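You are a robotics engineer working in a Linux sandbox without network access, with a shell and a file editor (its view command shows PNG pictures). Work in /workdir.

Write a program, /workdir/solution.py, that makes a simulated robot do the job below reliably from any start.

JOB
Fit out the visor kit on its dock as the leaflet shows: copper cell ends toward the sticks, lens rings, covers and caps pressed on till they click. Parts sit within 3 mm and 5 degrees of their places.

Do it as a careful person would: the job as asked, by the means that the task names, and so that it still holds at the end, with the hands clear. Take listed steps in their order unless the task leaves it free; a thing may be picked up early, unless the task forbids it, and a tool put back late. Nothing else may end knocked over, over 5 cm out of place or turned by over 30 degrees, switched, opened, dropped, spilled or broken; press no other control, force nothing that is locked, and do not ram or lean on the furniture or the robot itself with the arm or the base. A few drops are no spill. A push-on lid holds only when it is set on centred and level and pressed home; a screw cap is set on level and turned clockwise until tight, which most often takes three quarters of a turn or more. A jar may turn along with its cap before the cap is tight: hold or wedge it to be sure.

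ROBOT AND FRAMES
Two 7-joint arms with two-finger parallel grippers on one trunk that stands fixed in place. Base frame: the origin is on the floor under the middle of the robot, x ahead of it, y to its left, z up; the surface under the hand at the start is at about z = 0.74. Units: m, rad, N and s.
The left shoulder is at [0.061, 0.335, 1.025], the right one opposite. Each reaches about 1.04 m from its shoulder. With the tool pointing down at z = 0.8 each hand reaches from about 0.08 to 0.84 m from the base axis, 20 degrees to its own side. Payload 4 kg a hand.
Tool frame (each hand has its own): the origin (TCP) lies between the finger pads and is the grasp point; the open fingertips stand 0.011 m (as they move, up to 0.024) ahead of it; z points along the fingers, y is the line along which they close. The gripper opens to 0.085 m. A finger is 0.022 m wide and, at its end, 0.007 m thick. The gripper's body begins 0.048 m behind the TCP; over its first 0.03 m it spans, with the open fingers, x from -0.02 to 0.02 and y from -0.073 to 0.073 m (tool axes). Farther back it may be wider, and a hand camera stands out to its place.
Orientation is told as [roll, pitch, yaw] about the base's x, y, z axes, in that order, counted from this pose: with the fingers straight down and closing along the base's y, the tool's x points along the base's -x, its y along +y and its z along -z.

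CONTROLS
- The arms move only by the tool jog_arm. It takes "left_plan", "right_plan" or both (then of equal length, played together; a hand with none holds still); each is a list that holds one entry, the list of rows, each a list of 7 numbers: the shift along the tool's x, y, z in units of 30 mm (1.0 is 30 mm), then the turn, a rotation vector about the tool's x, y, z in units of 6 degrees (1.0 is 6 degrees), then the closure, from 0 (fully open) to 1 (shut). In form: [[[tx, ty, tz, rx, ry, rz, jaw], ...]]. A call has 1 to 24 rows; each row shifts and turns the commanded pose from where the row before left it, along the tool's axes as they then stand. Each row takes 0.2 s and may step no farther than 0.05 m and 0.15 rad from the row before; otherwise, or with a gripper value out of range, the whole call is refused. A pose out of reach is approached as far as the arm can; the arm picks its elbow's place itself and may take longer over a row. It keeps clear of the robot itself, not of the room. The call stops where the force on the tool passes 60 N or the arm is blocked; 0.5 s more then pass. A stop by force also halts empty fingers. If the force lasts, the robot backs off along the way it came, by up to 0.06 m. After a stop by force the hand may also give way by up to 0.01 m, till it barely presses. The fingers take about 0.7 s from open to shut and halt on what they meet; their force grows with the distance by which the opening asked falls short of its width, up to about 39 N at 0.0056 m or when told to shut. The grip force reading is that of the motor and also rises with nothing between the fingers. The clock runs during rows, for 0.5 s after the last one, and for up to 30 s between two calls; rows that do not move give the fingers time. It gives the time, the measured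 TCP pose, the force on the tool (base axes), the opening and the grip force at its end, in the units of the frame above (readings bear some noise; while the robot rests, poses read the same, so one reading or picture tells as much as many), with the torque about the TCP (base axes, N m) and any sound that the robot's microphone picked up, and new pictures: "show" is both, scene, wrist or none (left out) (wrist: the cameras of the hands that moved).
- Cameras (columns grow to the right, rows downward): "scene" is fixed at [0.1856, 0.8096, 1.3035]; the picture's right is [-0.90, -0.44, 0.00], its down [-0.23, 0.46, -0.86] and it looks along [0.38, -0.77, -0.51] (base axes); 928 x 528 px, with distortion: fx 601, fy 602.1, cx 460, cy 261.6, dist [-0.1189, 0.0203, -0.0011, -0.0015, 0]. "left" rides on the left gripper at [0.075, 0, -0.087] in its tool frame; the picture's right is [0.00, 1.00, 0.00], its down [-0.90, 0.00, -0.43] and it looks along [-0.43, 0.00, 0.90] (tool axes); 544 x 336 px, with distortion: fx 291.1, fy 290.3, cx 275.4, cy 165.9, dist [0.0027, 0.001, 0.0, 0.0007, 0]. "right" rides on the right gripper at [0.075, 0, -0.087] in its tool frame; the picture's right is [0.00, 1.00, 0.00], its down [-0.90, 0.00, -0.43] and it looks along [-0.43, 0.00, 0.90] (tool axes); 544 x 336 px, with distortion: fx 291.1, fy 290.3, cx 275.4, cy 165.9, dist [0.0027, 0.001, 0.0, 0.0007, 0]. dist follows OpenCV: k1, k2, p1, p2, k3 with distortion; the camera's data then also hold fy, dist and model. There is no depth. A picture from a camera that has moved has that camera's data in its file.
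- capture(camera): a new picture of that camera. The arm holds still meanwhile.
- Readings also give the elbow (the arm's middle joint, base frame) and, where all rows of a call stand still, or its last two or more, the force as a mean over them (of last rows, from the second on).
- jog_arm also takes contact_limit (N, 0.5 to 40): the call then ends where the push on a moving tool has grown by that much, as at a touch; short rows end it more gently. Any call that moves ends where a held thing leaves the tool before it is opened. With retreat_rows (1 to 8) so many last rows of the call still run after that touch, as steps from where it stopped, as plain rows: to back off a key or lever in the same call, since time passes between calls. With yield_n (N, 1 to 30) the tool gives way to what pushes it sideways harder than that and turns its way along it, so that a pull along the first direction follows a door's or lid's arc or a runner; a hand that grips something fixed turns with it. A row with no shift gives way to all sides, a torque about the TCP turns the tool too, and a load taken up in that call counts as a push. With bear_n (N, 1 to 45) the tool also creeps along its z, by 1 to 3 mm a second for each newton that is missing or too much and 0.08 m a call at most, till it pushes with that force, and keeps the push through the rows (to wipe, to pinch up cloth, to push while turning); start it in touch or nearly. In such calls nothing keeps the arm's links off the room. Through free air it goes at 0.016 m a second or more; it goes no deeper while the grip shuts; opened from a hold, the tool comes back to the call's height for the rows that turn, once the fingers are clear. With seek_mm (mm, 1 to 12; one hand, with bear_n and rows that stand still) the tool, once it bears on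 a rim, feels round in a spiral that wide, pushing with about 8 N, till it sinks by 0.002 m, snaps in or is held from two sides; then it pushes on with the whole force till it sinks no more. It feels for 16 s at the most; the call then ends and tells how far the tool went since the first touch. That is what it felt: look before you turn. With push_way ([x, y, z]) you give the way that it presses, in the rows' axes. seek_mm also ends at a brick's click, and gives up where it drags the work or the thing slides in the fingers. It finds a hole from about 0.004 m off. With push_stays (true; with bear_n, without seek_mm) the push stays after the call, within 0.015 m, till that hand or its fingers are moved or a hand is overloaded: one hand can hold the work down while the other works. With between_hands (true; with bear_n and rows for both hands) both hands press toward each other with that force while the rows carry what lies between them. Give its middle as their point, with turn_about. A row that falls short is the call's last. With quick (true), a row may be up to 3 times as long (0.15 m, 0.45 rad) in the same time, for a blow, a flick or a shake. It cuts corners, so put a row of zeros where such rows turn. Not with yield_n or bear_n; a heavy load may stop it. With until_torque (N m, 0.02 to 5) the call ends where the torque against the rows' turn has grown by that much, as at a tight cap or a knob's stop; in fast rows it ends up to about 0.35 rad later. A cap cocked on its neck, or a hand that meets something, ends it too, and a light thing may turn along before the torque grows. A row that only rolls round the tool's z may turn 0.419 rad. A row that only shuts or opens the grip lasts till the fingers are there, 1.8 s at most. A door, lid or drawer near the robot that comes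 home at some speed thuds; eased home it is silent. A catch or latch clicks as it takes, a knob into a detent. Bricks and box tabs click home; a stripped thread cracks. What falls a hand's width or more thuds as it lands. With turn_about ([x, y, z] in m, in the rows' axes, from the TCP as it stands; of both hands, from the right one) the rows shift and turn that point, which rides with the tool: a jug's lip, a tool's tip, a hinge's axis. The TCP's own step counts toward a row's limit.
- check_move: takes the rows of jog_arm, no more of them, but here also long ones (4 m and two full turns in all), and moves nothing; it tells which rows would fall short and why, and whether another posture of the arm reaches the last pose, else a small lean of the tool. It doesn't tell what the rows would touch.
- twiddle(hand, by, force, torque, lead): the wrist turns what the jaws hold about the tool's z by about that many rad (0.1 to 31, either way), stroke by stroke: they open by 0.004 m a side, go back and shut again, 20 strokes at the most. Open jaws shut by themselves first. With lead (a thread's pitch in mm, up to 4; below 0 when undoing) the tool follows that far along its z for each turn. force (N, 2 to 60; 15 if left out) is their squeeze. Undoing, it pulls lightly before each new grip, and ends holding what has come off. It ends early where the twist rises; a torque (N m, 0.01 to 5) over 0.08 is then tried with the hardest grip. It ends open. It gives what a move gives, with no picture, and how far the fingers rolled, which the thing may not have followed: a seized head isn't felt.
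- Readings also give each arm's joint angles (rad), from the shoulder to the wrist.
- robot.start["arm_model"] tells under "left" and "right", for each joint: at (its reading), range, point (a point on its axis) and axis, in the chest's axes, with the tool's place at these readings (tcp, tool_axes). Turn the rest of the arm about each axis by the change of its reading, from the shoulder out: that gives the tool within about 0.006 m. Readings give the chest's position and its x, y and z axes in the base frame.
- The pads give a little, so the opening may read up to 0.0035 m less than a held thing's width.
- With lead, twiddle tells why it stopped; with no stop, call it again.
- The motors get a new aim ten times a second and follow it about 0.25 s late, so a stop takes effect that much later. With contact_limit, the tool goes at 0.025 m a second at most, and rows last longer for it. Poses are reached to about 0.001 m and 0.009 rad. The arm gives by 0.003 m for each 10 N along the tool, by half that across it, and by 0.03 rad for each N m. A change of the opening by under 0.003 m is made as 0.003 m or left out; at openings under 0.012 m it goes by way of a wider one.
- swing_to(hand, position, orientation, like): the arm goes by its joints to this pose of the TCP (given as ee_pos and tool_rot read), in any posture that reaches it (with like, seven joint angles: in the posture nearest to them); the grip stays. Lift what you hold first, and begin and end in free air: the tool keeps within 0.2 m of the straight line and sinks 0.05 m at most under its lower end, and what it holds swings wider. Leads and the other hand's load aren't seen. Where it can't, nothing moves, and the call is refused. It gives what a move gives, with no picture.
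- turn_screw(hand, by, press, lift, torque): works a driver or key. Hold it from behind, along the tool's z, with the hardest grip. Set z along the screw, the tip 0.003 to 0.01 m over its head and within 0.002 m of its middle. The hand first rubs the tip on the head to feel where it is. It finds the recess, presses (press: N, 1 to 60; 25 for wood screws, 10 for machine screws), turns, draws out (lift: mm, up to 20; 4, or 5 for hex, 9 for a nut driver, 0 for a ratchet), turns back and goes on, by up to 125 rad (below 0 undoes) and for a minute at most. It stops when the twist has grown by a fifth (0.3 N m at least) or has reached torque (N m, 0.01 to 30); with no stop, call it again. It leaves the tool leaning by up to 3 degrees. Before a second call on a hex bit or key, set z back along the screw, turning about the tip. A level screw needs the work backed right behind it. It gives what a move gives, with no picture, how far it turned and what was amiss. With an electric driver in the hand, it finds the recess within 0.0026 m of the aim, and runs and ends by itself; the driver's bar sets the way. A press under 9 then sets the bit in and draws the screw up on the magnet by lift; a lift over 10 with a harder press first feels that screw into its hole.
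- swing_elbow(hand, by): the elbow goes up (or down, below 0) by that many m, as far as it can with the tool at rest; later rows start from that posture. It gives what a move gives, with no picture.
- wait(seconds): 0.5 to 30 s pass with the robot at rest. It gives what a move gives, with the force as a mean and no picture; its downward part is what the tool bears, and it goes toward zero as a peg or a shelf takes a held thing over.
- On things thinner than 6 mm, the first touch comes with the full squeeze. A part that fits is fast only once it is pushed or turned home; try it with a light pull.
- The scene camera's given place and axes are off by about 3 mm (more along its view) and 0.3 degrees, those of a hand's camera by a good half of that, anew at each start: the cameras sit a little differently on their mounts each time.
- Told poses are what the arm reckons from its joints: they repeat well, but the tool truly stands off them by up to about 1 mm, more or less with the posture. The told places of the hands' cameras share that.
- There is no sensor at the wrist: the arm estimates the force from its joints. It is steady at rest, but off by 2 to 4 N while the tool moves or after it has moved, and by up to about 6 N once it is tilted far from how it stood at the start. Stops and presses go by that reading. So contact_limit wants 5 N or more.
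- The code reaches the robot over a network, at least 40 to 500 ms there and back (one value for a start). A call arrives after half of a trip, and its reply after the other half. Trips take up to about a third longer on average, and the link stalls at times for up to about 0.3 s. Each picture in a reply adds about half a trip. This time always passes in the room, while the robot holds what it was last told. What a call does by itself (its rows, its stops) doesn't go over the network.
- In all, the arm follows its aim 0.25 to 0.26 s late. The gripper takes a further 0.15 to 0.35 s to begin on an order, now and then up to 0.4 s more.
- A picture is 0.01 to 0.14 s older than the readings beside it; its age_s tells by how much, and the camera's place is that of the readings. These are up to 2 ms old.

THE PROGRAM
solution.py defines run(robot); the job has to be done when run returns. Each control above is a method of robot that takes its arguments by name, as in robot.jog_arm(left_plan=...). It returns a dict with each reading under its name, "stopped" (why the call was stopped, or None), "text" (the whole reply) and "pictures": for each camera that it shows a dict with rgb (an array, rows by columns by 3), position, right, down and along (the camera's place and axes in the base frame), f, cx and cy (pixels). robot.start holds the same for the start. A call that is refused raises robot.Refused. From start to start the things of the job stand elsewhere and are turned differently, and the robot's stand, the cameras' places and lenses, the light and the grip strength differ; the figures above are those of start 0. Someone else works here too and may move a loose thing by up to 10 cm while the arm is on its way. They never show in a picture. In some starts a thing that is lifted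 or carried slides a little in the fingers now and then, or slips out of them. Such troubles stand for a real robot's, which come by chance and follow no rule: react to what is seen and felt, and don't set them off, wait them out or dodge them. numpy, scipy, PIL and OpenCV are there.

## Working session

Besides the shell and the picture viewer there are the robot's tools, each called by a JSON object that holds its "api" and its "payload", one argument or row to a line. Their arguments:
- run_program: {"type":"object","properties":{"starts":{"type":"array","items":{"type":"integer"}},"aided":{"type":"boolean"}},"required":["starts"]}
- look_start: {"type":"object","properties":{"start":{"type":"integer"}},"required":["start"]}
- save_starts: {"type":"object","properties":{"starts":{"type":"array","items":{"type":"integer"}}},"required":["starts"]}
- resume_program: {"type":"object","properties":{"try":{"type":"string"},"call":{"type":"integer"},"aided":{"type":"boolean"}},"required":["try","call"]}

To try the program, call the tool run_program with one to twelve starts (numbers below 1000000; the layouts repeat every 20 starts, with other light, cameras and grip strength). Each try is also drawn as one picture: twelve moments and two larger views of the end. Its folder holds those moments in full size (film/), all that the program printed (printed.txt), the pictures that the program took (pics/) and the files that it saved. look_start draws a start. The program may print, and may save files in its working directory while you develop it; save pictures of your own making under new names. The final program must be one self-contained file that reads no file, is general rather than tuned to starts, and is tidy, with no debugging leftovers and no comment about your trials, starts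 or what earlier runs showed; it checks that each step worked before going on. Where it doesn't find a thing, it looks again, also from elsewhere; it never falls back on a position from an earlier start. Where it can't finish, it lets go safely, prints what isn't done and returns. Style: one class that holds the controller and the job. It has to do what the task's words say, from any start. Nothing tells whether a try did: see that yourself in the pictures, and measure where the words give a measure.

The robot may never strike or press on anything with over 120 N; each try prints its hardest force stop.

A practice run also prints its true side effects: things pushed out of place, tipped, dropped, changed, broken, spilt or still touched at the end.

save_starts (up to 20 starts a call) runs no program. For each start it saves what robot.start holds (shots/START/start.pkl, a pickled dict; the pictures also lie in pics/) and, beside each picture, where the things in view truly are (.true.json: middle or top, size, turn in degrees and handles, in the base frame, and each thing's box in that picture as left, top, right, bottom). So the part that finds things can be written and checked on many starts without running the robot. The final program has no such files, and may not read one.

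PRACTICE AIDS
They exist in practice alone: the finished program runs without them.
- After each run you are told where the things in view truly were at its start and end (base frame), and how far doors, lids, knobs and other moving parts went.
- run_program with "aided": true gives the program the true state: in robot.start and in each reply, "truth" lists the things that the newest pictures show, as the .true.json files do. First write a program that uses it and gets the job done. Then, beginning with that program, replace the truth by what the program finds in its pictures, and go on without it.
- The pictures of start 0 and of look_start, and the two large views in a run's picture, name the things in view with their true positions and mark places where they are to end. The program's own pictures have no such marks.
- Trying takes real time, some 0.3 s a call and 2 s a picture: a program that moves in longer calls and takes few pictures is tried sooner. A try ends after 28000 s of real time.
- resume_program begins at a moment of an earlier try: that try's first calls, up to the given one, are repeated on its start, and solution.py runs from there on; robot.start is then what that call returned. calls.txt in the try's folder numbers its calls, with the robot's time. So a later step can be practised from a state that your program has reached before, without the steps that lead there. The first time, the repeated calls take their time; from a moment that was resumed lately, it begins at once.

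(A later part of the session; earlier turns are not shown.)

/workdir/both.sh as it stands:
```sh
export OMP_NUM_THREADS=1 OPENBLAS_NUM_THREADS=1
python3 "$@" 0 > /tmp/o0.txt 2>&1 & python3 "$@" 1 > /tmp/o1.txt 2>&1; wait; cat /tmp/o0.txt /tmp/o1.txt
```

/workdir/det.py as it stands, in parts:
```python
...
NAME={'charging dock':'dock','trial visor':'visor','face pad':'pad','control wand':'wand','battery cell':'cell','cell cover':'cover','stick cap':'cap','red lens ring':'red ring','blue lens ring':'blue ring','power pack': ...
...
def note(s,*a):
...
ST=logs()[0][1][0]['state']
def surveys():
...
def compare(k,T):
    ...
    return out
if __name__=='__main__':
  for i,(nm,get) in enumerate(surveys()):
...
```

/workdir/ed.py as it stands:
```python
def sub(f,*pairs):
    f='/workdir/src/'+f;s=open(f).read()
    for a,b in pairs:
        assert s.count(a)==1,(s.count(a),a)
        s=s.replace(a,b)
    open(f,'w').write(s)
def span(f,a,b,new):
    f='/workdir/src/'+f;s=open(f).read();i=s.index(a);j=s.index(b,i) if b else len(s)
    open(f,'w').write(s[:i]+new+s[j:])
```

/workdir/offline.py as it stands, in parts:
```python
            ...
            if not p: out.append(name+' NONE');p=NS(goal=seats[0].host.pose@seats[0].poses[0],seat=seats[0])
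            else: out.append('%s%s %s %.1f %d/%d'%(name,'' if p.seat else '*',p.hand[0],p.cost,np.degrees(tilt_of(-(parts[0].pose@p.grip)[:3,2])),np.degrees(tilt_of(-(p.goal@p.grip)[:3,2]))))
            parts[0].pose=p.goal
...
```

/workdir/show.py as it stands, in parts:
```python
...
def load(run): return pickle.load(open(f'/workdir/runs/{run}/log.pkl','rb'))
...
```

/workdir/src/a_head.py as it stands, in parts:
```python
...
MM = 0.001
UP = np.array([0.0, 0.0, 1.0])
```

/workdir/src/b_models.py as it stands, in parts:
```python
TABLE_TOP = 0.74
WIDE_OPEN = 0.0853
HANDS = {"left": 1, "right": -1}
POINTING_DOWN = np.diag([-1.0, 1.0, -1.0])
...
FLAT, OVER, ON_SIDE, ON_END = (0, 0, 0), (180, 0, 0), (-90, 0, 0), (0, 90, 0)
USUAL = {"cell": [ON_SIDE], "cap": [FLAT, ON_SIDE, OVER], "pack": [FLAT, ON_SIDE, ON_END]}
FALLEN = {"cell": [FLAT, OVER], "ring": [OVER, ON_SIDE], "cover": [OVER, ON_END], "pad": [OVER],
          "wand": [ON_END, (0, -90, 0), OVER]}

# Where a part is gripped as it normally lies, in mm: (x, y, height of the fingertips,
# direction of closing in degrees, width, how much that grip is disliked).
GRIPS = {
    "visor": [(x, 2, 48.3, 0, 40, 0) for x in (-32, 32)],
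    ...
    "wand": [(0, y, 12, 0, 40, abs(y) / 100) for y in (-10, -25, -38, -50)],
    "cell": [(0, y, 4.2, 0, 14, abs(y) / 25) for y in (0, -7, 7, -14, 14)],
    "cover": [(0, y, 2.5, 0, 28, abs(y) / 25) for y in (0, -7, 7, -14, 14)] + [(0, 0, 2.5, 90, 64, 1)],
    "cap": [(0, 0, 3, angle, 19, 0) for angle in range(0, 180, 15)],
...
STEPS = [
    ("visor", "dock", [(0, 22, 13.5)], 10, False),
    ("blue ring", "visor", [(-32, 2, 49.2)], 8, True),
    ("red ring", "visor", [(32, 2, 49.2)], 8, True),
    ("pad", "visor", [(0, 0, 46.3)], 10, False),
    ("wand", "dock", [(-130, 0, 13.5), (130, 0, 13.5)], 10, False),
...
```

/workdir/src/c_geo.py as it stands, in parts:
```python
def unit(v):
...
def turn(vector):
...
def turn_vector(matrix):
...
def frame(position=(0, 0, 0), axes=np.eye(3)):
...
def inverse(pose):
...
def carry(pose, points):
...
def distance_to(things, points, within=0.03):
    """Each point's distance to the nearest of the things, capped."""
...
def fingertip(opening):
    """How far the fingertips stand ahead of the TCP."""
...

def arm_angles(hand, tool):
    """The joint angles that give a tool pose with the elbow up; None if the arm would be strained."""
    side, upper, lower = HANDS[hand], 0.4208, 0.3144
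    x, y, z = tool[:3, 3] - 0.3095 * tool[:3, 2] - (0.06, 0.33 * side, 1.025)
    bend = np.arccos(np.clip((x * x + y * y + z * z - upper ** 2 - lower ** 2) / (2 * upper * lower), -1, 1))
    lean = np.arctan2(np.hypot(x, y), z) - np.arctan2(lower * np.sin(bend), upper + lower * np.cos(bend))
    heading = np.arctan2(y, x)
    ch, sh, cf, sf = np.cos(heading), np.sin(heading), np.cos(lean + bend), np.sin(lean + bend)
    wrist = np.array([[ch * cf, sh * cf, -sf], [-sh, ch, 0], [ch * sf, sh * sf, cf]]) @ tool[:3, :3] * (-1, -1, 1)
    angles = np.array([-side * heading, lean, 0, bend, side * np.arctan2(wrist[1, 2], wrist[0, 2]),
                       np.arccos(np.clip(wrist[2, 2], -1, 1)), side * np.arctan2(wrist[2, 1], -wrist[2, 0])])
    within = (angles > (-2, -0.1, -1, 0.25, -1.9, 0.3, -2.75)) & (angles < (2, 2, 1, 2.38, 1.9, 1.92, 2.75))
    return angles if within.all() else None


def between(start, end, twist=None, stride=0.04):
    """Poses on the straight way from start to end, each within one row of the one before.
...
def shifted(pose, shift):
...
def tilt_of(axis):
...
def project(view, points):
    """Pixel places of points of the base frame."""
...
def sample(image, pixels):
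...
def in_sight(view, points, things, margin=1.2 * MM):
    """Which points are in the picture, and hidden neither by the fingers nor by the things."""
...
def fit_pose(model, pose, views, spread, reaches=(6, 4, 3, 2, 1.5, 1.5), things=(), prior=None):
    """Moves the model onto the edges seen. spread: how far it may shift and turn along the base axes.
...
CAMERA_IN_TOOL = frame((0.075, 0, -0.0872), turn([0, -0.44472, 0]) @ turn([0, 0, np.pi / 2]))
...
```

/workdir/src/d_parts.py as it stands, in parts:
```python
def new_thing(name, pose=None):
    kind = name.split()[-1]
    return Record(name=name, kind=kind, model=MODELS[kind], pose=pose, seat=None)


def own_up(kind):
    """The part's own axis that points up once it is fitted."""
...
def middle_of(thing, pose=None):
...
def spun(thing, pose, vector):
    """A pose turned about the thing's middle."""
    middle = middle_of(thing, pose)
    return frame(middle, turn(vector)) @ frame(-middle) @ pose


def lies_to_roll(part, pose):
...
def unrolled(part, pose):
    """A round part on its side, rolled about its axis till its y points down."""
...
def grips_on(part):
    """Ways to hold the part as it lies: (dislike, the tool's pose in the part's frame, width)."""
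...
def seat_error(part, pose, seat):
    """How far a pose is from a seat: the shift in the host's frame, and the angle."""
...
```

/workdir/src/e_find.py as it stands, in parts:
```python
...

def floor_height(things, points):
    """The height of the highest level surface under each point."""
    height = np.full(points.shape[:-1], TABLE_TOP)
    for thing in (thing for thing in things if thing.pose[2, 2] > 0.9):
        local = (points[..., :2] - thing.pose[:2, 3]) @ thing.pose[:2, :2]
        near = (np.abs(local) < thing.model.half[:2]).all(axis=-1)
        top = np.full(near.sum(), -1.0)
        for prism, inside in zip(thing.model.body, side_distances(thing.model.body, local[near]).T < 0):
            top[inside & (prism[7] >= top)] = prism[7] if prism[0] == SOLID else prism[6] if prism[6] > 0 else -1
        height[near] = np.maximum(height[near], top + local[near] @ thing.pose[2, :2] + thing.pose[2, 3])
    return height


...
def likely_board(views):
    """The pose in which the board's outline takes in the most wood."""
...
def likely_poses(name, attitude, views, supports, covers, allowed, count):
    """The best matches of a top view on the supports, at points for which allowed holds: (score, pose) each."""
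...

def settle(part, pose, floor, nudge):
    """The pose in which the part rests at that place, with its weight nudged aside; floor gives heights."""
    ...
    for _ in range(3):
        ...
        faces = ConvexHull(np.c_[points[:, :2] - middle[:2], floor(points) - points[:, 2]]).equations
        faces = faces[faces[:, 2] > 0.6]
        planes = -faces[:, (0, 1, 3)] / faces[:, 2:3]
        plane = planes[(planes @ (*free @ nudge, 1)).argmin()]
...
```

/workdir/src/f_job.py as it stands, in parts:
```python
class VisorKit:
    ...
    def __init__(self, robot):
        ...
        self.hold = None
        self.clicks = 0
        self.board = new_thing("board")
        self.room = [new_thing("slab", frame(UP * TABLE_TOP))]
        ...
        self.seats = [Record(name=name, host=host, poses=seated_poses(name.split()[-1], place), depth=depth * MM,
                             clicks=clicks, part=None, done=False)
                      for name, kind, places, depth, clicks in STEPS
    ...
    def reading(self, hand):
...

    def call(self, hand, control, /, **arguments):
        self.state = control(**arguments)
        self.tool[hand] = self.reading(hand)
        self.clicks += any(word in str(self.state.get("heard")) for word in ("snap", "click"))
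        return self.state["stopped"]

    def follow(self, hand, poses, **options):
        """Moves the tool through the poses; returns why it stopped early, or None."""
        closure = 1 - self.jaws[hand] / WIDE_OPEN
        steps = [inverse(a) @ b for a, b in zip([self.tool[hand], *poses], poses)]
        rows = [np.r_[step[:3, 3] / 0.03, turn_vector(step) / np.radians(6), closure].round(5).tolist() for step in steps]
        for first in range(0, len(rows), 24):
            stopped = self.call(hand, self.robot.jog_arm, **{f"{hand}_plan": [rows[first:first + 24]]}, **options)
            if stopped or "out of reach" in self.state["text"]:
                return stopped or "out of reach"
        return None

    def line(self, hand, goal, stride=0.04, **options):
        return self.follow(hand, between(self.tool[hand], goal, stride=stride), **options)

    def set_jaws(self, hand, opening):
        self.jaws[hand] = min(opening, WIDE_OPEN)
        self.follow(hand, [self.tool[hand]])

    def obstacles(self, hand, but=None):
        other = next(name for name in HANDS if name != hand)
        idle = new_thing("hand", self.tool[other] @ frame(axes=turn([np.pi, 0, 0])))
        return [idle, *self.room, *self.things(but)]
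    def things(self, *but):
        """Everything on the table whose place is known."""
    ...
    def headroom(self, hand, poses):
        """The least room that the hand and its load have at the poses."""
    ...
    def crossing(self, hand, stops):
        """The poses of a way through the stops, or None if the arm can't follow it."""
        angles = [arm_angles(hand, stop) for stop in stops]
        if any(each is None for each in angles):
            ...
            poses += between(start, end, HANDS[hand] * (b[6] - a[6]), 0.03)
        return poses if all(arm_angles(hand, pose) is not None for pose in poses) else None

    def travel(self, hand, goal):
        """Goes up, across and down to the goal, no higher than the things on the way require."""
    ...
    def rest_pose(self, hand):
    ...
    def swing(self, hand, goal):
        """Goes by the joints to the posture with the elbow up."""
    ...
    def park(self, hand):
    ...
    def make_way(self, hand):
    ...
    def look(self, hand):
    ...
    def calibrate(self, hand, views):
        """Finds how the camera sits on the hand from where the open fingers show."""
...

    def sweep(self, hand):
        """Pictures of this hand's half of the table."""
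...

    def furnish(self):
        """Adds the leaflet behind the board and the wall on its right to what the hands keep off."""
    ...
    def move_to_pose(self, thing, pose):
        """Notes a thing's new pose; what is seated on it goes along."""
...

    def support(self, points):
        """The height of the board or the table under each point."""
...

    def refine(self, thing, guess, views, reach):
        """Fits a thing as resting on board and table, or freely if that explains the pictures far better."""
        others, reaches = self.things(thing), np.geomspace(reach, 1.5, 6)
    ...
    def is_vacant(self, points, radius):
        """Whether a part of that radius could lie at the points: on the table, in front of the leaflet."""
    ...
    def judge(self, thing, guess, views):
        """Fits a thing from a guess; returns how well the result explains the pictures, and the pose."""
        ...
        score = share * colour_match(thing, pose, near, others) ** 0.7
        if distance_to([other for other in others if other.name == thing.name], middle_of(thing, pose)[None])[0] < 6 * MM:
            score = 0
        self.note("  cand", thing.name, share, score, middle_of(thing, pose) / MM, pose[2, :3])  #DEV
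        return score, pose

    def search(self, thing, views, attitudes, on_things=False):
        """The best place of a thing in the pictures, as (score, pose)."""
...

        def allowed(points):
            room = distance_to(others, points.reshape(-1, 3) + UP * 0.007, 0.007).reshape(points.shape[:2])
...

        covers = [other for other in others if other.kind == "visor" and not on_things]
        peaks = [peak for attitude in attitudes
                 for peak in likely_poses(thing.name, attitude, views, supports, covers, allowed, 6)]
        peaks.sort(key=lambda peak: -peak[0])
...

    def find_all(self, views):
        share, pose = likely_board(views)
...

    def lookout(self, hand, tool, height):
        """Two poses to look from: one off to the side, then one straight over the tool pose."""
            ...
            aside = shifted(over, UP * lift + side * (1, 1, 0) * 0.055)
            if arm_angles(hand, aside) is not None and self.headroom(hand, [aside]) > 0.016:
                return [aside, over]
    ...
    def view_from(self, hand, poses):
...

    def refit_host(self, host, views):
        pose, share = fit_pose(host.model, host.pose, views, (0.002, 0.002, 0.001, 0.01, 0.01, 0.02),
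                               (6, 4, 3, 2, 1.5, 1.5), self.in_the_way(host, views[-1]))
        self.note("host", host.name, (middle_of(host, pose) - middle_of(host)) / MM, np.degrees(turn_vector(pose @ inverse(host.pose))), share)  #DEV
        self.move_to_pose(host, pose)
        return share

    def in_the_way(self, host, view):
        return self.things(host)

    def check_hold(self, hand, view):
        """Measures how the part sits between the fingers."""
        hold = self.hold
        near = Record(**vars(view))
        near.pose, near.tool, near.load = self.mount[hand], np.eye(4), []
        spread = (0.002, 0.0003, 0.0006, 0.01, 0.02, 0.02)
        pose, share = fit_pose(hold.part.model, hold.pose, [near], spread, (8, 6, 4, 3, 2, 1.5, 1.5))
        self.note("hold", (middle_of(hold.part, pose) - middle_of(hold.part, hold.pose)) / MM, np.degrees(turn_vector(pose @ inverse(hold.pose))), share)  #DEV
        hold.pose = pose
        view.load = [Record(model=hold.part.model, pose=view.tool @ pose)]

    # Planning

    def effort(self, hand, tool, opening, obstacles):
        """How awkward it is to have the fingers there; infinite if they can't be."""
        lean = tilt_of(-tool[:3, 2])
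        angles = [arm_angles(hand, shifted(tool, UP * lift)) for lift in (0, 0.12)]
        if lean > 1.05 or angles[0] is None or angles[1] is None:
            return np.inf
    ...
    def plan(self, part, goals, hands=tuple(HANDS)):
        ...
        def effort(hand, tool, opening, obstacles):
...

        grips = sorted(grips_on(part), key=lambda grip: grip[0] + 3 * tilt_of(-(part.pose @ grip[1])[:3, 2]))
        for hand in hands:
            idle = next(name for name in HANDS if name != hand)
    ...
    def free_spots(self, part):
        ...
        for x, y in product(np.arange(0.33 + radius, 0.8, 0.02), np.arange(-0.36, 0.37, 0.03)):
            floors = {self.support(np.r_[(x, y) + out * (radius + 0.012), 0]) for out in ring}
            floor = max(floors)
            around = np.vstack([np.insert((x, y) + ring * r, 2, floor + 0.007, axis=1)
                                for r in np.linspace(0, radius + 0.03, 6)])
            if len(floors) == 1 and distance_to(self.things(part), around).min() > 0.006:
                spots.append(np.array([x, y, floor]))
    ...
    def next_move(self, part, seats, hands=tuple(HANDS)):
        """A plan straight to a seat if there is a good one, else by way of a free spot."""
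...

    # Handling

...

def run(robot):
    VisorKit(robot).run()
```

```bash
cd /workdir && cp -r src /tmp/src_old && cat > e1.py <<'E'
from ed import *
sub('b_models.py',('''USUAL = {"cell"''','''USUAL = {"cell"'''),('''

# Where a part is gripped''','''

# Dark spots that tell a part's ends apart: their places in mm, and which way their face looks.
SPOTS = {"cap": ([(0, 0, 0)], -1), "pack": ([(x, 0, 48.5) for x in (-12, -4, 4, 12)], 1)}

# The least score of a match that counts as a find.
FOUND = 0.3

# Rounds of pictures over the table: (lean of the tool, the camera's x, its y for the left hand and the right).
SWEEPS = [(0.4, (0.52, 0.72), (0.1, 0.36), (-0.09, -0.31)),
          (0.3, (0.44, 0.64), (0.2, 0.46), (0.0, -0.24)),
          (0.55, (0.58, 0.76), (0.0, 0.28), (-0.17, -0.34))]

# Where a part is gripped'''),
('''for y in (0, -7, 7, -14, 14)],
    "cover"''','''for y in (0, -7, 7, -14, 14)] + [(0, 0, 2, 90, 49, 1.5)],
    "cover"'''))
sub('d_parts.py',('pose=pose, seat=None)','pose=pose, seat=None, handled=False, troubles=0)'))
sub('c_geo.py',('def arm_angles(hand, tool):','def arm_angles(hand, tool, slack=0.0):'),
('''    within = (angles > (-2, -0.1, -1, 0.25, -1.9, 0.3, -2.75)) & (angles < (2, 2, 1, 2.38, 1.9, 1.92, 2.75))
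''','''    within = (angles + slack > (-2, -0.1, -1, 0.25, -1.9, 0.3, -2.75)) & (angles - slack < (2, 2, 1, 2.38, 1.9, 1.92, 2.75))
'''))
sub('e_find.py',('''def floor_height(things, points):
    """The height of the highest level surface under each point."""''','''def floor_height(things, points, ceiling=np.inf):
    """The height of the highest level surface under each point and the ceiling."""'''),
('''        height[near] = np.maximum(height[near], top + local[near] @ thing.pose[2, :2] + thing.pose[2, 3])
''','''        top += local[near] @ thing.pose[2, :2] + thing.pose[2, 3]
        height[near] = np.maximum(height[near], top * (top < ceiling))
'''),('''def settle(''','''def spot_evidence(part, pose, views):
    """How clearly the part's dark spots show where the pose puts them; below zero if they are missing."""
    places, way = SPOTS[part.kind]
    spots = np.array(places) * MM
    total = 0.0
    for view in views:
        middles, *sides = (carry(pose, spots + (0, y * MM, 0)) for y in (0, -5.5, 5.5))
        facing = way * pose[:3, 2] @ unit(view.pose[:3, 3] - middles[0])
        if facing > 0.3 and in_sight(view, middles, []).all():
            wobble = np.array(list(product((-1, 0, 1), repeat=2)))[:, None] * 1.2
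            light = [sample(view.shades, project(view, points) + wobble)[..., 2] for points in (middles, *sides)]
            depth = (np.minimum(light[1], light[2]).mean(axis=0) - light[0]).mean(axis=1).max()
            total += facing * np.clip(depth - 0.12, -0.12, 0.12)
    return total


def right_way_round(part, pose, views):
    """The pose, or the pose turned end over end if the part's spots speak for that."""
    if part.kind not in SPOTS:
        return pose
    flipped = unrolled(part, spun(part, pose, pose[:3, 0] * np.pi))
    return flipped if spot_evidence(part, flipped, views) > spot_evidence(part, pose, views) + 0.02 else pose


def settle('''))
sub('f_job.py',('''        self.clicks = 0
''','''        self.clicked = False
        self.pressed = False
        self.mirages = []
'''),('''clicks=clicks, part=None, done=False)''','''clicks=clicks, done=False)'''))
span('f_job.py','    def call(self','    def line(self','''    def call(self, hand, control, /, **arguments):
        """Runs a control and notes what it reports; returns why it stopped early, or an empty text."""
        self.state = control(**arguments)
        self.tool[hand] = self.reading(hand)
        self.clicked |= any(word in str(self.state.get("heard")) for word in ("snap", "click"))
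        if self.hold and self.state[f"{self.hold.hand}_opening"] < self.hold.width / 2:
            part = self.give_up_hold()
            raise RuntimeError(f"the {part.name} slipped out of the fingers")
        return self.state["stopped"] or ("out of reach" if "out of reach" in self.state["text"] else "")

    def follow(self, hand, poses, **options):
        """Moves the tool through the poses; returns why it stopped early, or an empty text."""
        closure = 1 - self.jaws[hand] / WIDE_OPEN
        while poses:
            batch, poses = poses[:24], poses[24:]
            steps = [inverse(a) @ b for a, b in zip([self.tool[hand], *batch], batch)]
            rows = [np.r_[step[:3, 3] / 0.03, turn_vector(step) / np.radians(6), closure] for step in steps]
            stopped = self.call(hand, self.robot.jog_arm, **{f"{hand}_plan": [np.round(rows, 5).tolist()]}, **options)
            if "left the tool" in stopped:
                self.set_jaws(hand, self.jaws[hand])
                reached = np.argmin([np.abs(pose - self.tool[hand]).sum() for pose in batch])
                poses = between(self.tool[hand], batch[reached]) + batch[reached + 1:] + poses
            elif stopped:
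                return stopped
        return ""

''')
sub('f_job.py',('''        angles = [arm_angles(hand, stop) for stop in stops]''','''        angles = [arm_angles(hand, stop, 0.08) for stop in stops]'''),
('''all(arm_angles(hand, pose) is not None for pose in poses) else None''','''all(arm_angles(hand, pose, 0.08) is not None for pose in poses) else None'''))
span('f_job.py','    def sweep(self','    def furnish','''    def sweep(self, hand, lean, xs, *ys):
        """Pictures of this hand's half of the table."""
        self.make_way(hand)
        self.set_jaws(hand, WIDE_OPEN)
        axes = turn([0, -lean, 0]) @ turn(UP * np.pi) @ POINTING_DOWN
        (near, far), (inner, outer) = xs, ys[hand == "right"]
        places = ((near, inner), (far, inner), (far, outer), (near, outer))
        poses = [frame(np.r_[place, 1.1] - axes @ CAMERA_IN_TOOL[:3, 3], axes) for place in places]
        views = self.view_from(hand, [pose for pose in poses if self.is_free(hand, pose)])
        if self.mount[hand] is CAMERA_IN_TOOL:
            self.calibrate(hand, views)
        return views

''')
span('f_job.py','    def support(self','    def refine','''    def surroundings(self, thing):
        """The known things other than this one and what is seated on it."""
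        def rides(part):
            return part.seat is not None and (part.seat.host is thing or rides(part.seat.host))
        return [other for other in self.things(thing) if not rides(other)]

    def supports(self, thing):
        """What a thing may lie on: the board and, once it has been handled, anything."""
        return self.surroundings(thing) if thing.handled else [self.board]

    def resting_poses(self, thing, pose):
        """The ways in which a thing could rest at that place, the nearest first."""
        ceiling = max(middle_of(thing, pose)[2], TABLE_TOP + 0.01)
        supports, poses = self.supports(thing), []
        for nudge in np.array([(1, 1), (1, -1), (-1, 1), (-1, -1)]) * max(thing.model.half.max() / 12, 2 * MM):
            rest = settle(thing, pose, lambda points: floor_height(supports, points, ceiling), nudge)
            if all(np.linalg.norm((rest - other)[2, :3]) > 0.02 for other in poses):
                poses.append(rest)
        return sorted(poses, key=lambda rest: np.linalg.norm((rest - pose)[2, :3]))

''')
sub('f_job.py',('"""Fits a thing as resting on board and table, or freely','"""Fits a thing as resting on its supports, or freely'),
('''        if distance_to([other for other in others if other.name == thing.name], middle_of(thing, pose)[None])[0] < 6 * MM:
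            score = 0
''','''        middle = middle_of(thing, pose)
        score *= distance_to([other for other in others if other.name == thing.name], middle[None])[0] > 6 * MM
        score *= 0.75 ** sum(name == thing.name and np.linalg.norm(place - middle) < 0.015 for name, place in self.mirages)
'''))
span('f_job.py','    def search(self','        def allowed','''    def search(self, thing, views):
        """The best place of a thing in the pictures, as (score, pose)."""
        others = [other for other in self.surroundings(thing) if other is not self.board]
        attitudes = USUAL.get(thing.kind, [FLAT]) + FALLEN.get(thing.kind, []) * thing.handled

''')
sub('f_job.py',('''other.kind == "visor" and not on_things]''','''other.kind == "visor" and not thing.handled]'''),
('''likely_poses(thing.name, attitude, views, supports, covers''','''likely_poses(thing.name, attitude, views, self.supports(thing), covers'''))
span('f_job.py','    def find_all','    def lookout','''    def find_board(self, views, guess):
        spread = (0.005, 0.005, 0.0002, 1e-4, 1e-4, 0.02)
        guesses = [shifted(guess, np.array(shift) * MM) for shift in ((0, 0, 0), (5, 0, 0), (-5, 0, 0), (0, 5, 0), (0, -5, 0))]
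        fits = [fit_pose(self.board.model, each, views, spread, things=self.things(self.board)) for each in guesses]
        self.board.pose, share = max(fits, key=lambda fit: fit[1])
        self.note("FOUND", "board", share, (self.board.pose - guess)[:3, 3] / MM)  #DEV

    def find_all(self, views):
        """Checks the loose things' places and searches for those that aren't there; returns those not found."""
        loose = [part for part in self.parts if not part.seat]
        loose = [self.dock, *sorted(loose, key=lambda part: (part.kind == "cover", -part.model.half.max()))]
        known = {id(thing): self.judge(thing, thing.pose, views) for thing in loose if thing.pose is not None}
        doubtful = [thing for thing in loose if known.get(id(thing), (0,))[0] < 0.5]
        for thing in doubtful:
            if thing is not self.dock:
                thing.pose = None
        for thing in loose:
            score, pose = known.get(id(thing), (0, None))
            if score < 0.5:
                score, pose = max((score + 0.05, pose), self.search(thing, views), key=lambda fit: fit[0])
            self.note("FOUND", thing.name, score, pose is not None and middle_of(thing, pose) / MM, pose is not None and pose[2, :3])  #DEV
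            if score > FOUND:
                self.move_to_pose(thing, pose)
        return [thing for thing in loose if thing.pose is None]

    def survey(self):
        """Looks over the table, from further places too until everything is found."""
        views = []
        for sweep in SWEEPS:
            views += [view for hand in HANDS for view in self.sweep(hand, *sweep)]
            is_new = self.board.pose is None
            if is_new:
                self.find_board(views, likely_board(views)[1])
            missing = self.find_all(views)
            if is_new:
                self.find_board(views, self.board.pose)
                self.furnish()
            if not missing:
                return
            for thing in missing:
                thing.handled = thing is not self.dock

    def relocate(self, part, views):
        """Finds the part in pictures from close by; returns whether it is there."""
        score, pose = self.judge(part, part.pose, views)
        if score < 0.55 or part.kind == "cap" or part.handled:
            score, pose = max((score + 0.05, pose), self.search(part, views), key=lambda fit: fit[0])
        if score > FOUND:
            pose = right_way_round(part, pose, views)
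            self.note("relocated", part.name, score, (middle_of(part, pose) - middle_of(part)) / MM, pose[2, :3])  #DEV
            part.pose = pose
        else: self.note("NOT THERE", part.name, score)  #DEV
        return score > FOUND

    def is_free(self, hand, tool):
        return arm_angles(hand, tool) is not None and self.headroom(hand, [tool]) > 0.016

''')
sub('f_job.py',('''            if arm_angles(hand, aside) is not None and self.headroom(hand, [aside]) > 0.016:''','''            if self.is_free(hand, aside):'''))
span('f_job.py','    def refit_host','    # Planning','''    def refit_host(self, host, views):
        """Measures the place of the thing that is to take a part."""
        pose, share = fit_pose(host.model, host.pose, views, (0.002, 0.002, 0.001, 0.01, 0.01, 0.02), things=self.things(host))
        self.note("host", host.name, (middle_of(host, pose) - middle_of(host)) / MM, np.degrees(turn_vector(pose @ inverse(host.pose))), share)  #DEV
        if share < FOUND:
            raise RuntimeError(f"the {host.name} is not where it was")
        self.move_to_pose(host, pose)

    def check_hold(self, view):
        """Measures how the part sits between the fingers, and whether it has slid."""
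        hold = self.hold
        near = Record(**vars(view))
        near.pose, near.tool, near.load = self.mount[hold.hand], np.eye(4), []

        def fit(guess, spread):
            return fit_pose(hold.part.model, guess, [near], spread, (8, 6, 4, 3, 2, 1.5, 1.5))

        pose, share = fit(hold.pose, (0.002, 0.0003, 0.0006, 0.01, 0.02, 0.02))
        slides = product((-6, 0, 6), (0, 5), (-0.25, 0, 0.25)) if share < 0.7 else [(0, 0, 0)]
        slid, slid_share = max((fit(frame((x * MM, 0, z * MM), turn([0, pitch, 0])) @ hold.pose, (0.004, 0.0003, 0.003, 0.02, 0.15, 0.03))
                                for x, z, pitch in slides), key=lambda each: each[1])
        self.note("hold", (middle_of(hold.part, pose) - middle_of(hold.part, hold.pose)) / MM, np.degrees(turn_vector(pose @ inverse(hold.pose))), share, "SLID" if slid_share > share + 0.1 else "or", (middle_of(hold.part, slid) - middle_of(hold.part, hold.pose)) / MM, np.degrees(turn_vector(slid @ inverse(hold.pose))), slid_share)  #DEV
        if max(share, slid_share) < FOUND:
            raise RuntimeError(f"the {hold.part.name} does not sit as it was gripped")
        hold.pose = slid if slid_share > share + 0.1 else pose
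        view.load = [Record(model=hold.part.model, pose=view.tool @ hold.pose)]

''')
sub('f_job.py',('''        grips = sorted(grips_on(part), key=lambda grip: grip[0] + 3 * tilt_of(-(part.pose @ grip[1])[:3, 2]))
''','''        chance = np.random.default_rng(part.troubles)
        grips = [(dislike + 0.4 * part.troubles * chance.random(), grip, width) for dislike, grip, width in grips_on(part)]
        grips.sort(key=lambda grip: grip[0] + 3 * tilt_of(-(part.pose @ grip[1])[:3, 2]))
'''),('''            floors = {self.support(np.r_[(x, y) + out * (radius + 0.012), 0]) for out in ring}
            floor = max(floors)
''','''            floors = floor_height([self.board], (x, y) + ring * (radius + 0.012))
            floor = floors.max()
'''),('if len(floors) == 1 and distance_to','if np.ptp(floors) < MM and distance_to'))
span('f_job.py','    # Handling','def run(robot)','''    def pressing_pose(self, part, opening):
        """The hand and tool pose that set the fingertips squarely on the middle of a seated part."""
        seat = part.seat
        top = middle_of(part, seat.poses[0]) + UP * abs(own_up(part.kind) @ part.model.half)
        options = []
        for hand, angle, pitch in product(HANDS, range(90, 450, 30 if part.kind in ("ring", "cap") else 180), (0, 8, -8, 16, -16)):
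            lean = np.radians(pitch)
            axes = turn(UP * np.radians(angle)) @ POINTING_DOWN @ turn([0, lean, 0])
            pinch = top + UP * (6 * abs(np.sin(lean)) + 6 * np.cos(lean) + 5) * MM
            tool = seat.host.pose @ frame(pinch - axes[:, 2] * (fingertip(opening) - 0.011), axes)
            change = inverse(self.tool[hand]) @ tool
            cost = 3 * abs(lean) + 0.15 * np.linalg.norm(turn_vector(change)) + 2 * np.linalg.norm(change[:3, 3])
            options.append((cost + self.effort(hand, shifted(tool, UP * 4 * MM), opening, self.room + self.things(part)), hand, tool))
        cost, hand, tool = min(options, key=lambda option: option[0])
        if cost == np.inf:
            raise RuntimeError(f"no finger gets at the {part.name}")
        return hand, tool

    # Handling

    def rise(self, hand, up=UP, by=0.045):
        self.line(hand, shifted(self.tool[hand], up * by), stride=0.015)

    def approach(self, part, seats):
        """Plans a move, and looks at the part from over its grip until plan and sight agree."""
        plan, misses = self.next_move(part, seats), 0
        for _ in range(6):
            if plan is None:
                break
            hand, aimed = plan.hand, part.pose @ plan.grip
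            self.note("plan", part.name, hand, plan.cost, plan.gap, bool(plan.seat), np.degrees(tilt_of(-aimed[:3, 2])), np.degrees(tilt_of(-(plan.goal @ plan.grip)[:3, 2])))  #DEV
            self.make_way(hand)
            if self.jaws[hand] < WIDE_OPEN:
                self.set_jaws(hand, WIDE_OPEN)
            if not self.relocate(part, self.view_from(hand, self.lookout(hand, aimed, 0.05 + part.model.half.max() / 2))):
                misses += 1
                if misses < 2:
                    continue
                self.mirages.append((part.name, middle_of(part)))
                raise RuntimeError(f"the {part.name} is not where it was")
            plan = self.next_move(part, seats)
            if plan and plan.hand == hand:
                change = inverse(aimed) @ part.pose @ plan.grip
                if np.linalg.norm(change[:3, 3]) < 0.03 and np.linalg.norm(turn_vector(change)) < 0.6:
                    return plan
        raise RuntimeError(f"no grip on the {part.name}")

    def pick_up(self, part, plan):
        hand, tool = plan.hand, part.pose @ plan.grip
        up = unit(UP - tool[:3, 1] * tool[2, 1])
        self.set_jaws(hand, plan.width + plan.gap)
        self.line(hand, shifted(tool, up * 0.04))
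        if self.line(hand, tool, stride=0.005, contact_limit=8) and self.height_over(hand, tool, up) > 2.5 * MM:
            self.report(hand, tool, "met")  #DEV
            raise RuntimeError(f"the fingers met something at the {part.name}")
        self.set_jaws(hand, 0)
        opening = self.state[f"{hand}_opening"]
        self.note("gripped", opening, self.state[f"{hand}_contact_force"], (self.tool[hand][:3, 3] - tool[:3, 3]) / MM)  #DEV
        part.handled |= opening > 2 * MM
        if not -0.004 < opening - plan.width < 0.002:
            self.set_jaws(hand, max(opening, plan.width) + plan.gap)
            raise RuntimeError(f"the fingers missed the {part.name}")
        self.hold = Record(hand=hand, part=part, pose=inverse(plan.grip), width=plan.width, origin=part.pose)
        self.clicked = self.pressed = False
        self.line(hand, shifted(self.tool[hand], up * 0.025), stride=0.01)

    def height_over(self, hand, tool, up):
        return (self.tool[hand][:3, 3] - tool[:3, 3]) @ up

    def give_up_hold(self):
        """Notes that the held part is no longer held, and where it left the hand."""
        hold, self.hold = self.hold, None
        hold.part.pose = unrolled(hold.part, self.tool[hold.hand] @ hold.pose)
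        return hold.part

    def let_go(self, up):
        hand, width = self.hold.hand, self.hold.width
        self.give_up_hold()
        self.set_jaws(hand, width + 0.006)
        self.rise(hand, up)

    def set_down(self, goal):
        """Lowers the held part to a pose until it touches, and leaves it there."""
        hand, part = self.hold.hand, self.hold.part
        tool = goal @ inverse(self.hold.pose)
        self.travel(hand, self.lookout(hand, tool, 0.02)[-1])
        self.line(hand, shifted(tool, -UP * 3 * MM), stride=0.003, contact_limit=6)
        self.report(hand, tool, "down")  #DEV
        self.let_go(UP)
        part.pose = self.resting_poses(part, part.pose)[0]

    def bear(self, hand, up, force, **options):
        """Pushes against the direction up with a force in N."""
        way = (-up @ self.tool[hand][:3, :3]).round(4).tolist()
        self.follow(hand, [self.tool[hand]] * 9, bear_n=force, push_way=way, **options)

    def ease_off(self, hand, up):
        self.bear(hand, up, 6)
        self.rise(hand, up, 3 * MM)

    def line_up(self, seat, local):
        """Holds the part just over its seat, by sight; returns the tool's pose with the part in the seat."""
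        hand = self.hold.hand
        views = self.view_from(hand, self.lookout(hand, seat.host.pose @ local @ inverse(self.hold.pose), seat.depth + 0.03))
        for view in views:
            self.check_hold(view)
        for gap in (0.008, 0.004):
            self.refit_host(seat.host, views)
            tool = seat.host.pose @ local @ inverse(self.hold.pose)
            if arm_angles(hand, tool, 0.08) is None or tilt_of(-tool[:3, 2]) > 1.1:
                raise RuntimeError(f"the {seat.name} sits too far askew in the fingers")
            self.line(hand, shifted(tool, seat.host.pose[:3, 2] * (seat.depth + gap)), stride=0.02)
            if gap > 0.004:
                views.append(self.look(hand))
                self.check_hold(views[-1])
        return tool

    def push_in(self, seat, tool):
        """Lowers the held part into its seat and pushes; returns whether it went in."""
        hand, up = self.hold.hand, seat.host.pose[:3, 2]
        self.line(hand, shifted(tool, -up * 0.002), stride=0.002, contact_limit=8)
        self.report(hand, tool, "touch")  #DEV
        self.bear(hand, up, 12 if seat.clicks else 8)
        self.report(hand, tool, "press1")  #DEV
        limit = 0.0105 if seat.name == "cell" else 0.0035
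        if not self.clicked and self.height_over(hand, tool, up) > limit:
            self.bear(hand, up, 10, seek_mm=4)
            self.report(hand, tool, "seek")  #DEV
        is_in = self.clicked or self.height_over(hand, tool, up) < limit
        for force in (22, 32) if seat.clicks and is_in else ():
            if not self.clicked:
                self.bear(hand, up, force)
                self.report(hand, tool, f"press{force}")  #DEV
        self.ease_off(hand, up)
        self.report(hand, tool, "eased")  #DEV
        return is_in or self.clicked

    def insert(self, plan):
        """Brings the held part into its seat, trying afresh if it catches, and lets go of it."""
        seat, part = plan.seat, self.hold.part
        local = inverse(seat.host.pose) @ plan.goal
        if not self.push_in(seat, self.line_up(seat, local)):
            self.rise(plan.hand, seat.host.pose[:3, 2], 0.02)
            tool = self.line_up(seat, local)
            if not self.push_in(seat, tool) and self.height_over(plan.hand, tool, seat.host.pose[:3, 2]) > seat.depth - MM:
                raise RuntimeError(f"the {part.name} does not go into its place")
        self.let_go(seat.host.pose[:3, 2])
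        part.pose = seat.host.pose @ local

    def press(self, part):
        """Presses a part that lies in its seat home with the fingertips; returns whether it went home."""
        seat, up = part.seat, part.seat.host.pose[:3, 2]
        opening = {"ring": 0.034, "cover": 0.01}.get(part.kind, 0.0)
        hand, tool = self.pressing_pose(part, opening)
        self.make_way(hand)
        self.travel(hand, self.lookout(hand, tool, 0.03)[-1])
        self.set_jaws(hand, opening)
        self.line(hand, shifted(tool, up * 0.02))
        self.line(hand, shifted(tool, -up * 0.002), stride=0.003, contact_limit=8)
        self.report(hand, tool, "ftouch")  #DEV
        for force in (15, 25, 35, 45) if self.height_over(hand, tool, up) < seat.depth + 2 * MM else ():
            if not self.clicked:
                self.bear(hand, up, force if seat.clicks else min(force, 40))
                self.report(hand, tool, f"fpress{force}")  #DEV
        self.ease_off(hand, up)
        self.report(hand, tool, "feased")  #DEV
        is_down = self.height_over(hand, tool, up) < 3 * MM
        self.rise(hand, up)
        self.pressed = True
        return self.clicked if seat.clicks else is_down

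    def inspect(self, part):
        """Looks at a seated part from two sides; returns its pose, and whether that is in its place."""
        seat = part.seat
        hand = min(HANDS, key=lambda name: np.linalg.norm(self.tool[name][:3, 3] - middle_of(part)))
        self.set_jaws(hand, WIDE_OPEN)
        views = self.view_from(hand, self.lookout(hand, self.tool[hand], 0.015)[::-1])
        self.refit_host(seat.host, views)
        pose, share = fit_pose(part.model, part.pose, views, (0.003,) * 3 + (0.1,) * 3, things=self.things(part))
        shift, angle = seat_error(part, pose, seat)
        self.note("seated", part.name, shift / MM, np.degrees(angle), share, self.clicked)  #DEV
        leeway = 2 if needs_pressing(seat) else 1
        return pose, share > FOUND and np.linalg.norm(shift) < 3 * MM * leeway and angle < np.radians(5) * leeway

    def secure(self, part, seat):
        """Presses a part that lies in its seat home if it needs that, and checks how it sits."""
        part.seat = seat
        try:
            is_home = self.clicked or not needs_pressing(seat) or self.press(part)
            pose, in_place = self.inspect(part)
            seat.done = is_home and in_place
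        finally:
            part.seat = seat if seat.done else None
        if not seat.done:
            part.pose = pose
            raise RuntimeError(f"the {part.name} does not sit right")

    def recover(self):
        """Puts back what is held, draws the hands clear and looks everything over afresh."""
        for hand in HANDS:
            if self.headroom(hand, [self.tool[hand]]) < 0.016:
                self.rise(hand)
        if self.hold:
            self.set_down(self.hold.origin)
        self.survey()

    # The job

    def advance(self, part, seats):
        """Takes a part one step nearer to sitting in one of the seats."""
        if part.pose is None or self.dock.pose is None:
            raise RuntimeError(f"the {part.name if part.pose is None else 'dock'} is nowhere to be seen")
        for seat in seats:
            if lies_in(part, seat) and (self.clicked or not self.pressed or not seat.clicks):
                self.secure(part, seat)
                return
        plan = self.approach(part, seats)
        self.pick_up(part, plan)
        if plan.seat:
            self.insert(plan)
            self.secure(part, plan.seat)
        else:
            self.set_down(plan.goal)

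    def fit(self, name):
        """Seats every part of that name; returns whether that worked."""
        in_trouble = False
        for _ in range(ATTEMPTS):
            seats = [seat for seat in self.seats if seat.name == name and not seat.done]
            if not seats:
                break
            part = min((part for part in self.parts if part.name == name and not part.seat), key=lambda part: part.troubles // 3)
            try:
                if in_trouble:
                    self.recover()
                in_trouble = False
                self.advance(part, seats)
            except (RuntimeError, self.robot.Refused) as trouble:
                print(f"Trying again: {trouble}.")
                self.note("TROUBLE", trouble)  #DEV
                part.troubles += 1
                in_trouble = True
        return all(seat.done for seat in self.seats if seat.name == name)

    def withdraw(self):
        """Lets go of anything held where it finds support, and takes both hands clear."""
        if self.hold:
            hand = self.hold.hand
            self.line(hand, shifted(self.tool[hand], -UP * 0.3), stride=0.005, contact_limit=6)
            self.let_go(UP)
        for hand in HANDS:
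            self.park(hand)

    def run(self):
        try:
            for hand in reversed(HANDS):
                self.swing(hand, self.rest_pose(hand))
            self.survey()
            for name, *_ in STEPS:
                if not self.fit(name):
                    break
            self.withdraw()
        except (RuntimeError, self.robot.Refused) as trouble:
            print(f"Stopped: {trouble}.")
        undone = [seat.name for seat in self.seats if not seat.done]
        print(f"Not done: {', '.join(undone)}." if undone else "The kit is fitted out.")


''')
sub('b_models.py',('FOUND = 0.3\n','FOUND = 0.3\n\n# How many moves and retries one step of the leaflet may take.\nATTEMPTS = 16\n'))
open('/workdir/src/d_parts.py','a').write('''

def needs_pressing(seat):
    return seat.clicks or seat.name == "cell"


def lies_in(part, seat):
    """Whether the part lies in the seat, so that at most a press is still needed."""
    shift, angle = seat_error(part, part.pose, seat)
    height, lean = (seat.depth, 10) if needs_pressing(seat) else (3 * MM, 5)
    return np.hypot(*shift[:2]) < 3 * MM and abs(shift[2]) < height and angle < np.radians(lean)
''')
E
python3 e1.py && python3 build.py debug
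cat > cache.py <<'E'
# survey results for the offline planner, false-match statistics, and cap/pack attitude at close range
from det import *
out={};half=int(sys.argv[1])
for i,(nm,get) in enumerate(surveys()):
    if i%2!=half: continue
    k,vs,T=get();SC.clear();k.find_board(vs,likely_board(vs)[1]);k.find_all(vs);k.find_board(vs,k.board.pose);SC['board']=SC['board'][1:]
    line=compare(k,T)
    false={}
    for name in('cell','cover','cap','blue ring','red ring','pack'):
        th=new_thing(name);th.handled=i%4>1;false[name]=round(k.search(th,vs)[0],2)
    print(nm,'; '.join(line),'| false','H'*th.handled,{a:float(b) for a,b in false.items() if b>.2},flush=True)
    out[nm]=[(t.name,t.pose) for t in k.things()],T
pickle.dump(out,open(f'cache{half}.pkl','wb'))
E
timeout 575 bash both.sh cache.py
```

```text
1501 lines
007_start16  | false  {'blue ring': 0.61, 'red ring': 0.81, 'pack': 0.22}
Traceback (most recent call last):
  File "/workdir/cache.py", line 10, in <module>
    th=new_thing(name);th.handled=i%4>1;false[name]=round(k.search(th,vs)[0],2)
                                                          ~~~~~~~~^^^^^^^
  File "/workdir/src/f_job.py", line 261, in search
    return self.polish(thing, best, views)
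           ~~~~~~~~~~~^^^^^^^^^^^^^^^^^^^^
  File "/workdir/src/f_job.py", line 268, in polish
    best = max(best, self.judge(thing, shifted(pose, shift * step), views), key=lambda fit: fit[0])
                     ~~~~~~~~~~^^^^^^^^^^^^^^^^^^^^^^^^^^^^^^^^^^^^^^^^^^^
  File "/workdir/src/f_job.py", line 232, in judge
    pose, share = self.refine(thing, guess, near, np.clip(4 * MM / pixel, 4, 9))
                  ~~~~~~~~~~~^^^^^^^^^^^^^^^^^^^^^^^^^^^^^^^^^^^^^^^^^^^^^^^^^^^
  File "/workdir/src/f_job.py", line 212, in refine
    pose, share = max(map(fit_resting, starts), key=lambda fit: fit[1])
                  ~~~^^^^^^^^^^^^^^^^^^^^^^^^^^^^^^^^^^^^^^^^^^^^^^^^^^
  File "/workdir/src/f_job.py", line 207, in fit_resting
    pose, share = fit_pose(thing.model, self.resting_poses(thing, pose)[0], views, LEVEL, stage, others)
                                        ~~~~~~~~~~~~~~~~~~^^^^^^^^^^^^^
  File "/workdir/src/f_job.py", line 196, in resting_poses
    rest = settle(thing, pose, lambda points: floor_height(supports, points, ceiling), nudge)
  File "/workdir/src/e_find.py", line 194, in settle
    plane = planes[(planes @ (*free @ nudge, 1)).argmin()]
                   ~~~~~~~~~~~~~~~~~~~~~~~~~~~~~~~~~~~~^^
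ValueError: attempt to get argmin of an empty sequence
007_start5 pack 0.69 d[0 0 0] yaw-89 tilt 90/90 | false  {'blue ring': 0.49, 'red ring': 0.62}
Traceback (most recent call last):
  File "/workdir/cache.py", line 10, in <module>
    th=new_thing(name);th.handled=i%4>1;false[name]=round(k.search(th,vs)[0],2)
                                                          ~~~~~~~~^^^^^^^
  File "/workdir/src/f_job.py", line 259, in search
    match = self.judge(thing, spun(thing, guess, UP * np.pi * half_turns), views)
  File "/workdir/src/f_job.py", line 232, in judge
    pose, share = self.refine(thing, guess, near, np.clip(4 * MM / pixel, 4, 9))
                  ~~~~~~~~~~~^^^^^^^^^^^^^^^^^^^^^^^^^^^^^^^^^^^^^^^^^^^^^^^^^^^
  File "/workdir/src/f_job.py", line 212, in refine
    pose, share = max(map(fit_resting, starts), key=lambda fit: fit[1])
                  ~~~^^^^^^^^^^^^^^^^^^^^^^^^^^^^^^^^^^^^^^^^^^^^^^^^^^
  File "/workdir/src/f_job.py", line 207, in fit_resting
    pose, share = fit_pose(thing.model, self.resting_poses(thing, pose)[0], views, LEVEL, stage, others)
                                        ~~~~~~~~~~~~~~~~~~^^^^^^^^^^^^^
  File "/workdir/src/f_job.py", line 196, in resting_poses
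    rest = settle(thing, pose, lambda points: floor_height(supports, points, ceiling), nudge)
  File "/workdir/src/e_find.py", line 194, in settle
    plane = planes[(planes @ (*free @ nudge, 1)).argmin()]
                   ~~~~~~~~~~~~~~~~~~~~~~~~~~~~~~~~~~~~^^
ValueError: attempt to get argmin of an empty sequence
```

```bash
cd /workdir && cat > e1.py <<'E'
from ed import *
sub('e_find.py',('''        faces = faces[faces[:, 2] > 0.6]
''','''        faces = faces[faces[:, 2] >= min(0.6, faces[:, 2].max())]
'''))
sub('f_job.py',('''            except (RuntimeError, self.robot.Refused) as trouble:
                print(f"Trying''','''            except (RuntimeError, ValueError, self.robot.Refused) as trouble:
                print(f"Trying'''),('''        except (RuntimeError, self.robot.Refused) as trouble:
            print(f"Stopped''','''        except (RuntimeError, ValueError, self.robot.Refused) as trouble:
            print(f"Stopped'''))
E
python3 e1.py; sed -i "s/th=new_thing(name);th.handled=i%4>1;/th=new_thing(name);th.handled=i%4>1;k.mirages=[(name,middle_of(p)) for p in k.parts if p.name==name]*9;/" cache.py; bash both.sh cache.py
```

```text
Still running in the background as job /tmp/bash_jobs.1000/b2dbaed905f0 (pid 4243).
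```

```bash
cd /workdir && cat > sim.py <<'E'
"""kinematic dry run of the job on cached surveys:  sim.py HALF|names [SEED=n moves parts at random]"""
from det import *
import det
C={**pickle.load(open('cache0.pkl','rb')),**pickle.load(open('cache1.pkl','rb'))}
SEED=int(os.environ.get('SEED',0))
class Sim(VisorKit):
    def note(s,*a):
        if a[0]=='TROUBLE': s.out.append('!'+str(a[1]))
        if det.VERB: print(*[round(float(x),2) if isinstance(x,(float,np.floating)) else x for x in a])
    def report(s,*a): pass
    def follow(s,hand,poses,**o):
        for p in poses:
            if arm_angles(hand,p,0.15) is None: s.out.append('?reach');break
        s.tool[hand]=poses[-1] if 'contact_limit' not in o or len(poses)<2 else poses[-2]
        if o.get('bear_n',0)>30 and s.cur!='cell': s.clicked=True
        s.state[hand+'_opening']=max(s.jaws[hand],s.width);return ''
    def look(s,hand): return None
    def relocate(s,part,views): return True
    def check_hold(s,v): pass
    def refit_host(s,h,v): pass
    def survey(s): pass
    def inspect(s,part):
        hand=min(HANDS,key=lambda n:np.linalg.norm(s.tool[n][:3,3]-middle_of(part)));s.set_jaws(hand,WIDE_OPEN)
        s.view_from(hand,s.lookout(hand,s.tool[hand],0.015)[::-1]);return part.pose,True
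    def pick_up(s,part,p):
        s.width=p.width;s.cur=part.kind
        if p.cost>3 or not p.seat: s.out.append('%s%s %s %.1f %d/%d'%(part.name,'' if p.seat else '*',p.hand[0],p.cost,np.degrees(tilt_of(-(part.pose@p.grip)[:3,2])),np.degrees(tilt_of(-(p.goal@p.grip)[:3,2]))))
        super().pick_up(part,p)
def kit(nm):
    k=Sim(NS(start=dict(ST),Refused=KeyError));k.out=[];k.width=0;things,T=C[nm];free=[k.board,k.dock,*k.parts]
    for h in HANDS: k.tool[h]=k.rest_pose(h)
    for n,p in things: [t for t in free if t.name==n and t.pose is None][0].pose=p
    k.furnish()
    for th in k.parts:
        t=min([t for t in T if NAME[t['name']]==th.name],key=lambda t:np.linalg.norm(t['centre']-middle_of(th)))
        if th.kind=='cap':
            R=turn([np.pi*(t['tilt']>150),0,0])
            if abs(t['tilt']-90)<30:
                e=carry(inverse(k.board.pose),np.array(t['centre']))[:2];R=k.board.pose[:3,:3]@(turn([0,np.pi/2,0]) if abs(e[0])>.37 else turn([np.pi/2*(1-2*(SEED%2)),0,0]))
            th.pose=k.resting_poses(th,frame(t['centre'],R)@frame(-th.model.middle))[0]
    rng=np.random.default_rng(SEED*100+int(nm.split('start')[1]))
    for th in k.parts if SEED>1 else ():
        for _ in range(30 if th.model.half.max()<.07 else 0):
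            p=shifted(spun(th,th.pose,UP*rng.uniform(-.6,.6)),np.r_[rng.uniform(-.07,.07,2),0]);p=k.resting_poses(th,p)[0]
            if middle_of(th,p)[0]<.84 and middle_of(th,p)[2]<middle_of(th)[2]+.012 and distance_to(k.things(th,k.board)+k.room[1:],carry(p,th.model.edges[:,:3])).min()>.01 and k.is_vacant(middle_of(th,p),.02): th.pose=p;break
    return k
if __name__=='__main__':
  import io,contextlib
  for i,nm in enumerate(sorted(C)):
    if (sys.argv[1] in('0','1') and i%2==int(sys.argv[1])) or nm in sys.argv[1:]:
        k=kit(nm);t0=time.time();globals()['ATTEMPTS']=7
        for name,*_ in STEPS:
            with contextlib.redirect_stdout(sys.stdout if det.VERB else io.StringIO()): k.fit(name)
        k.withdraw();o=[x for j,x in enumerate(k.out) if j==0 or x!=k.out[j-1]]
        print(nm[1:3]+nm[9:].rjust(3),round(time.time()-t0),'; '.join(o)[:330],[s.name for s in k.seats if not s.done] or '',flush=True)
E
```

```text
(no output)
```

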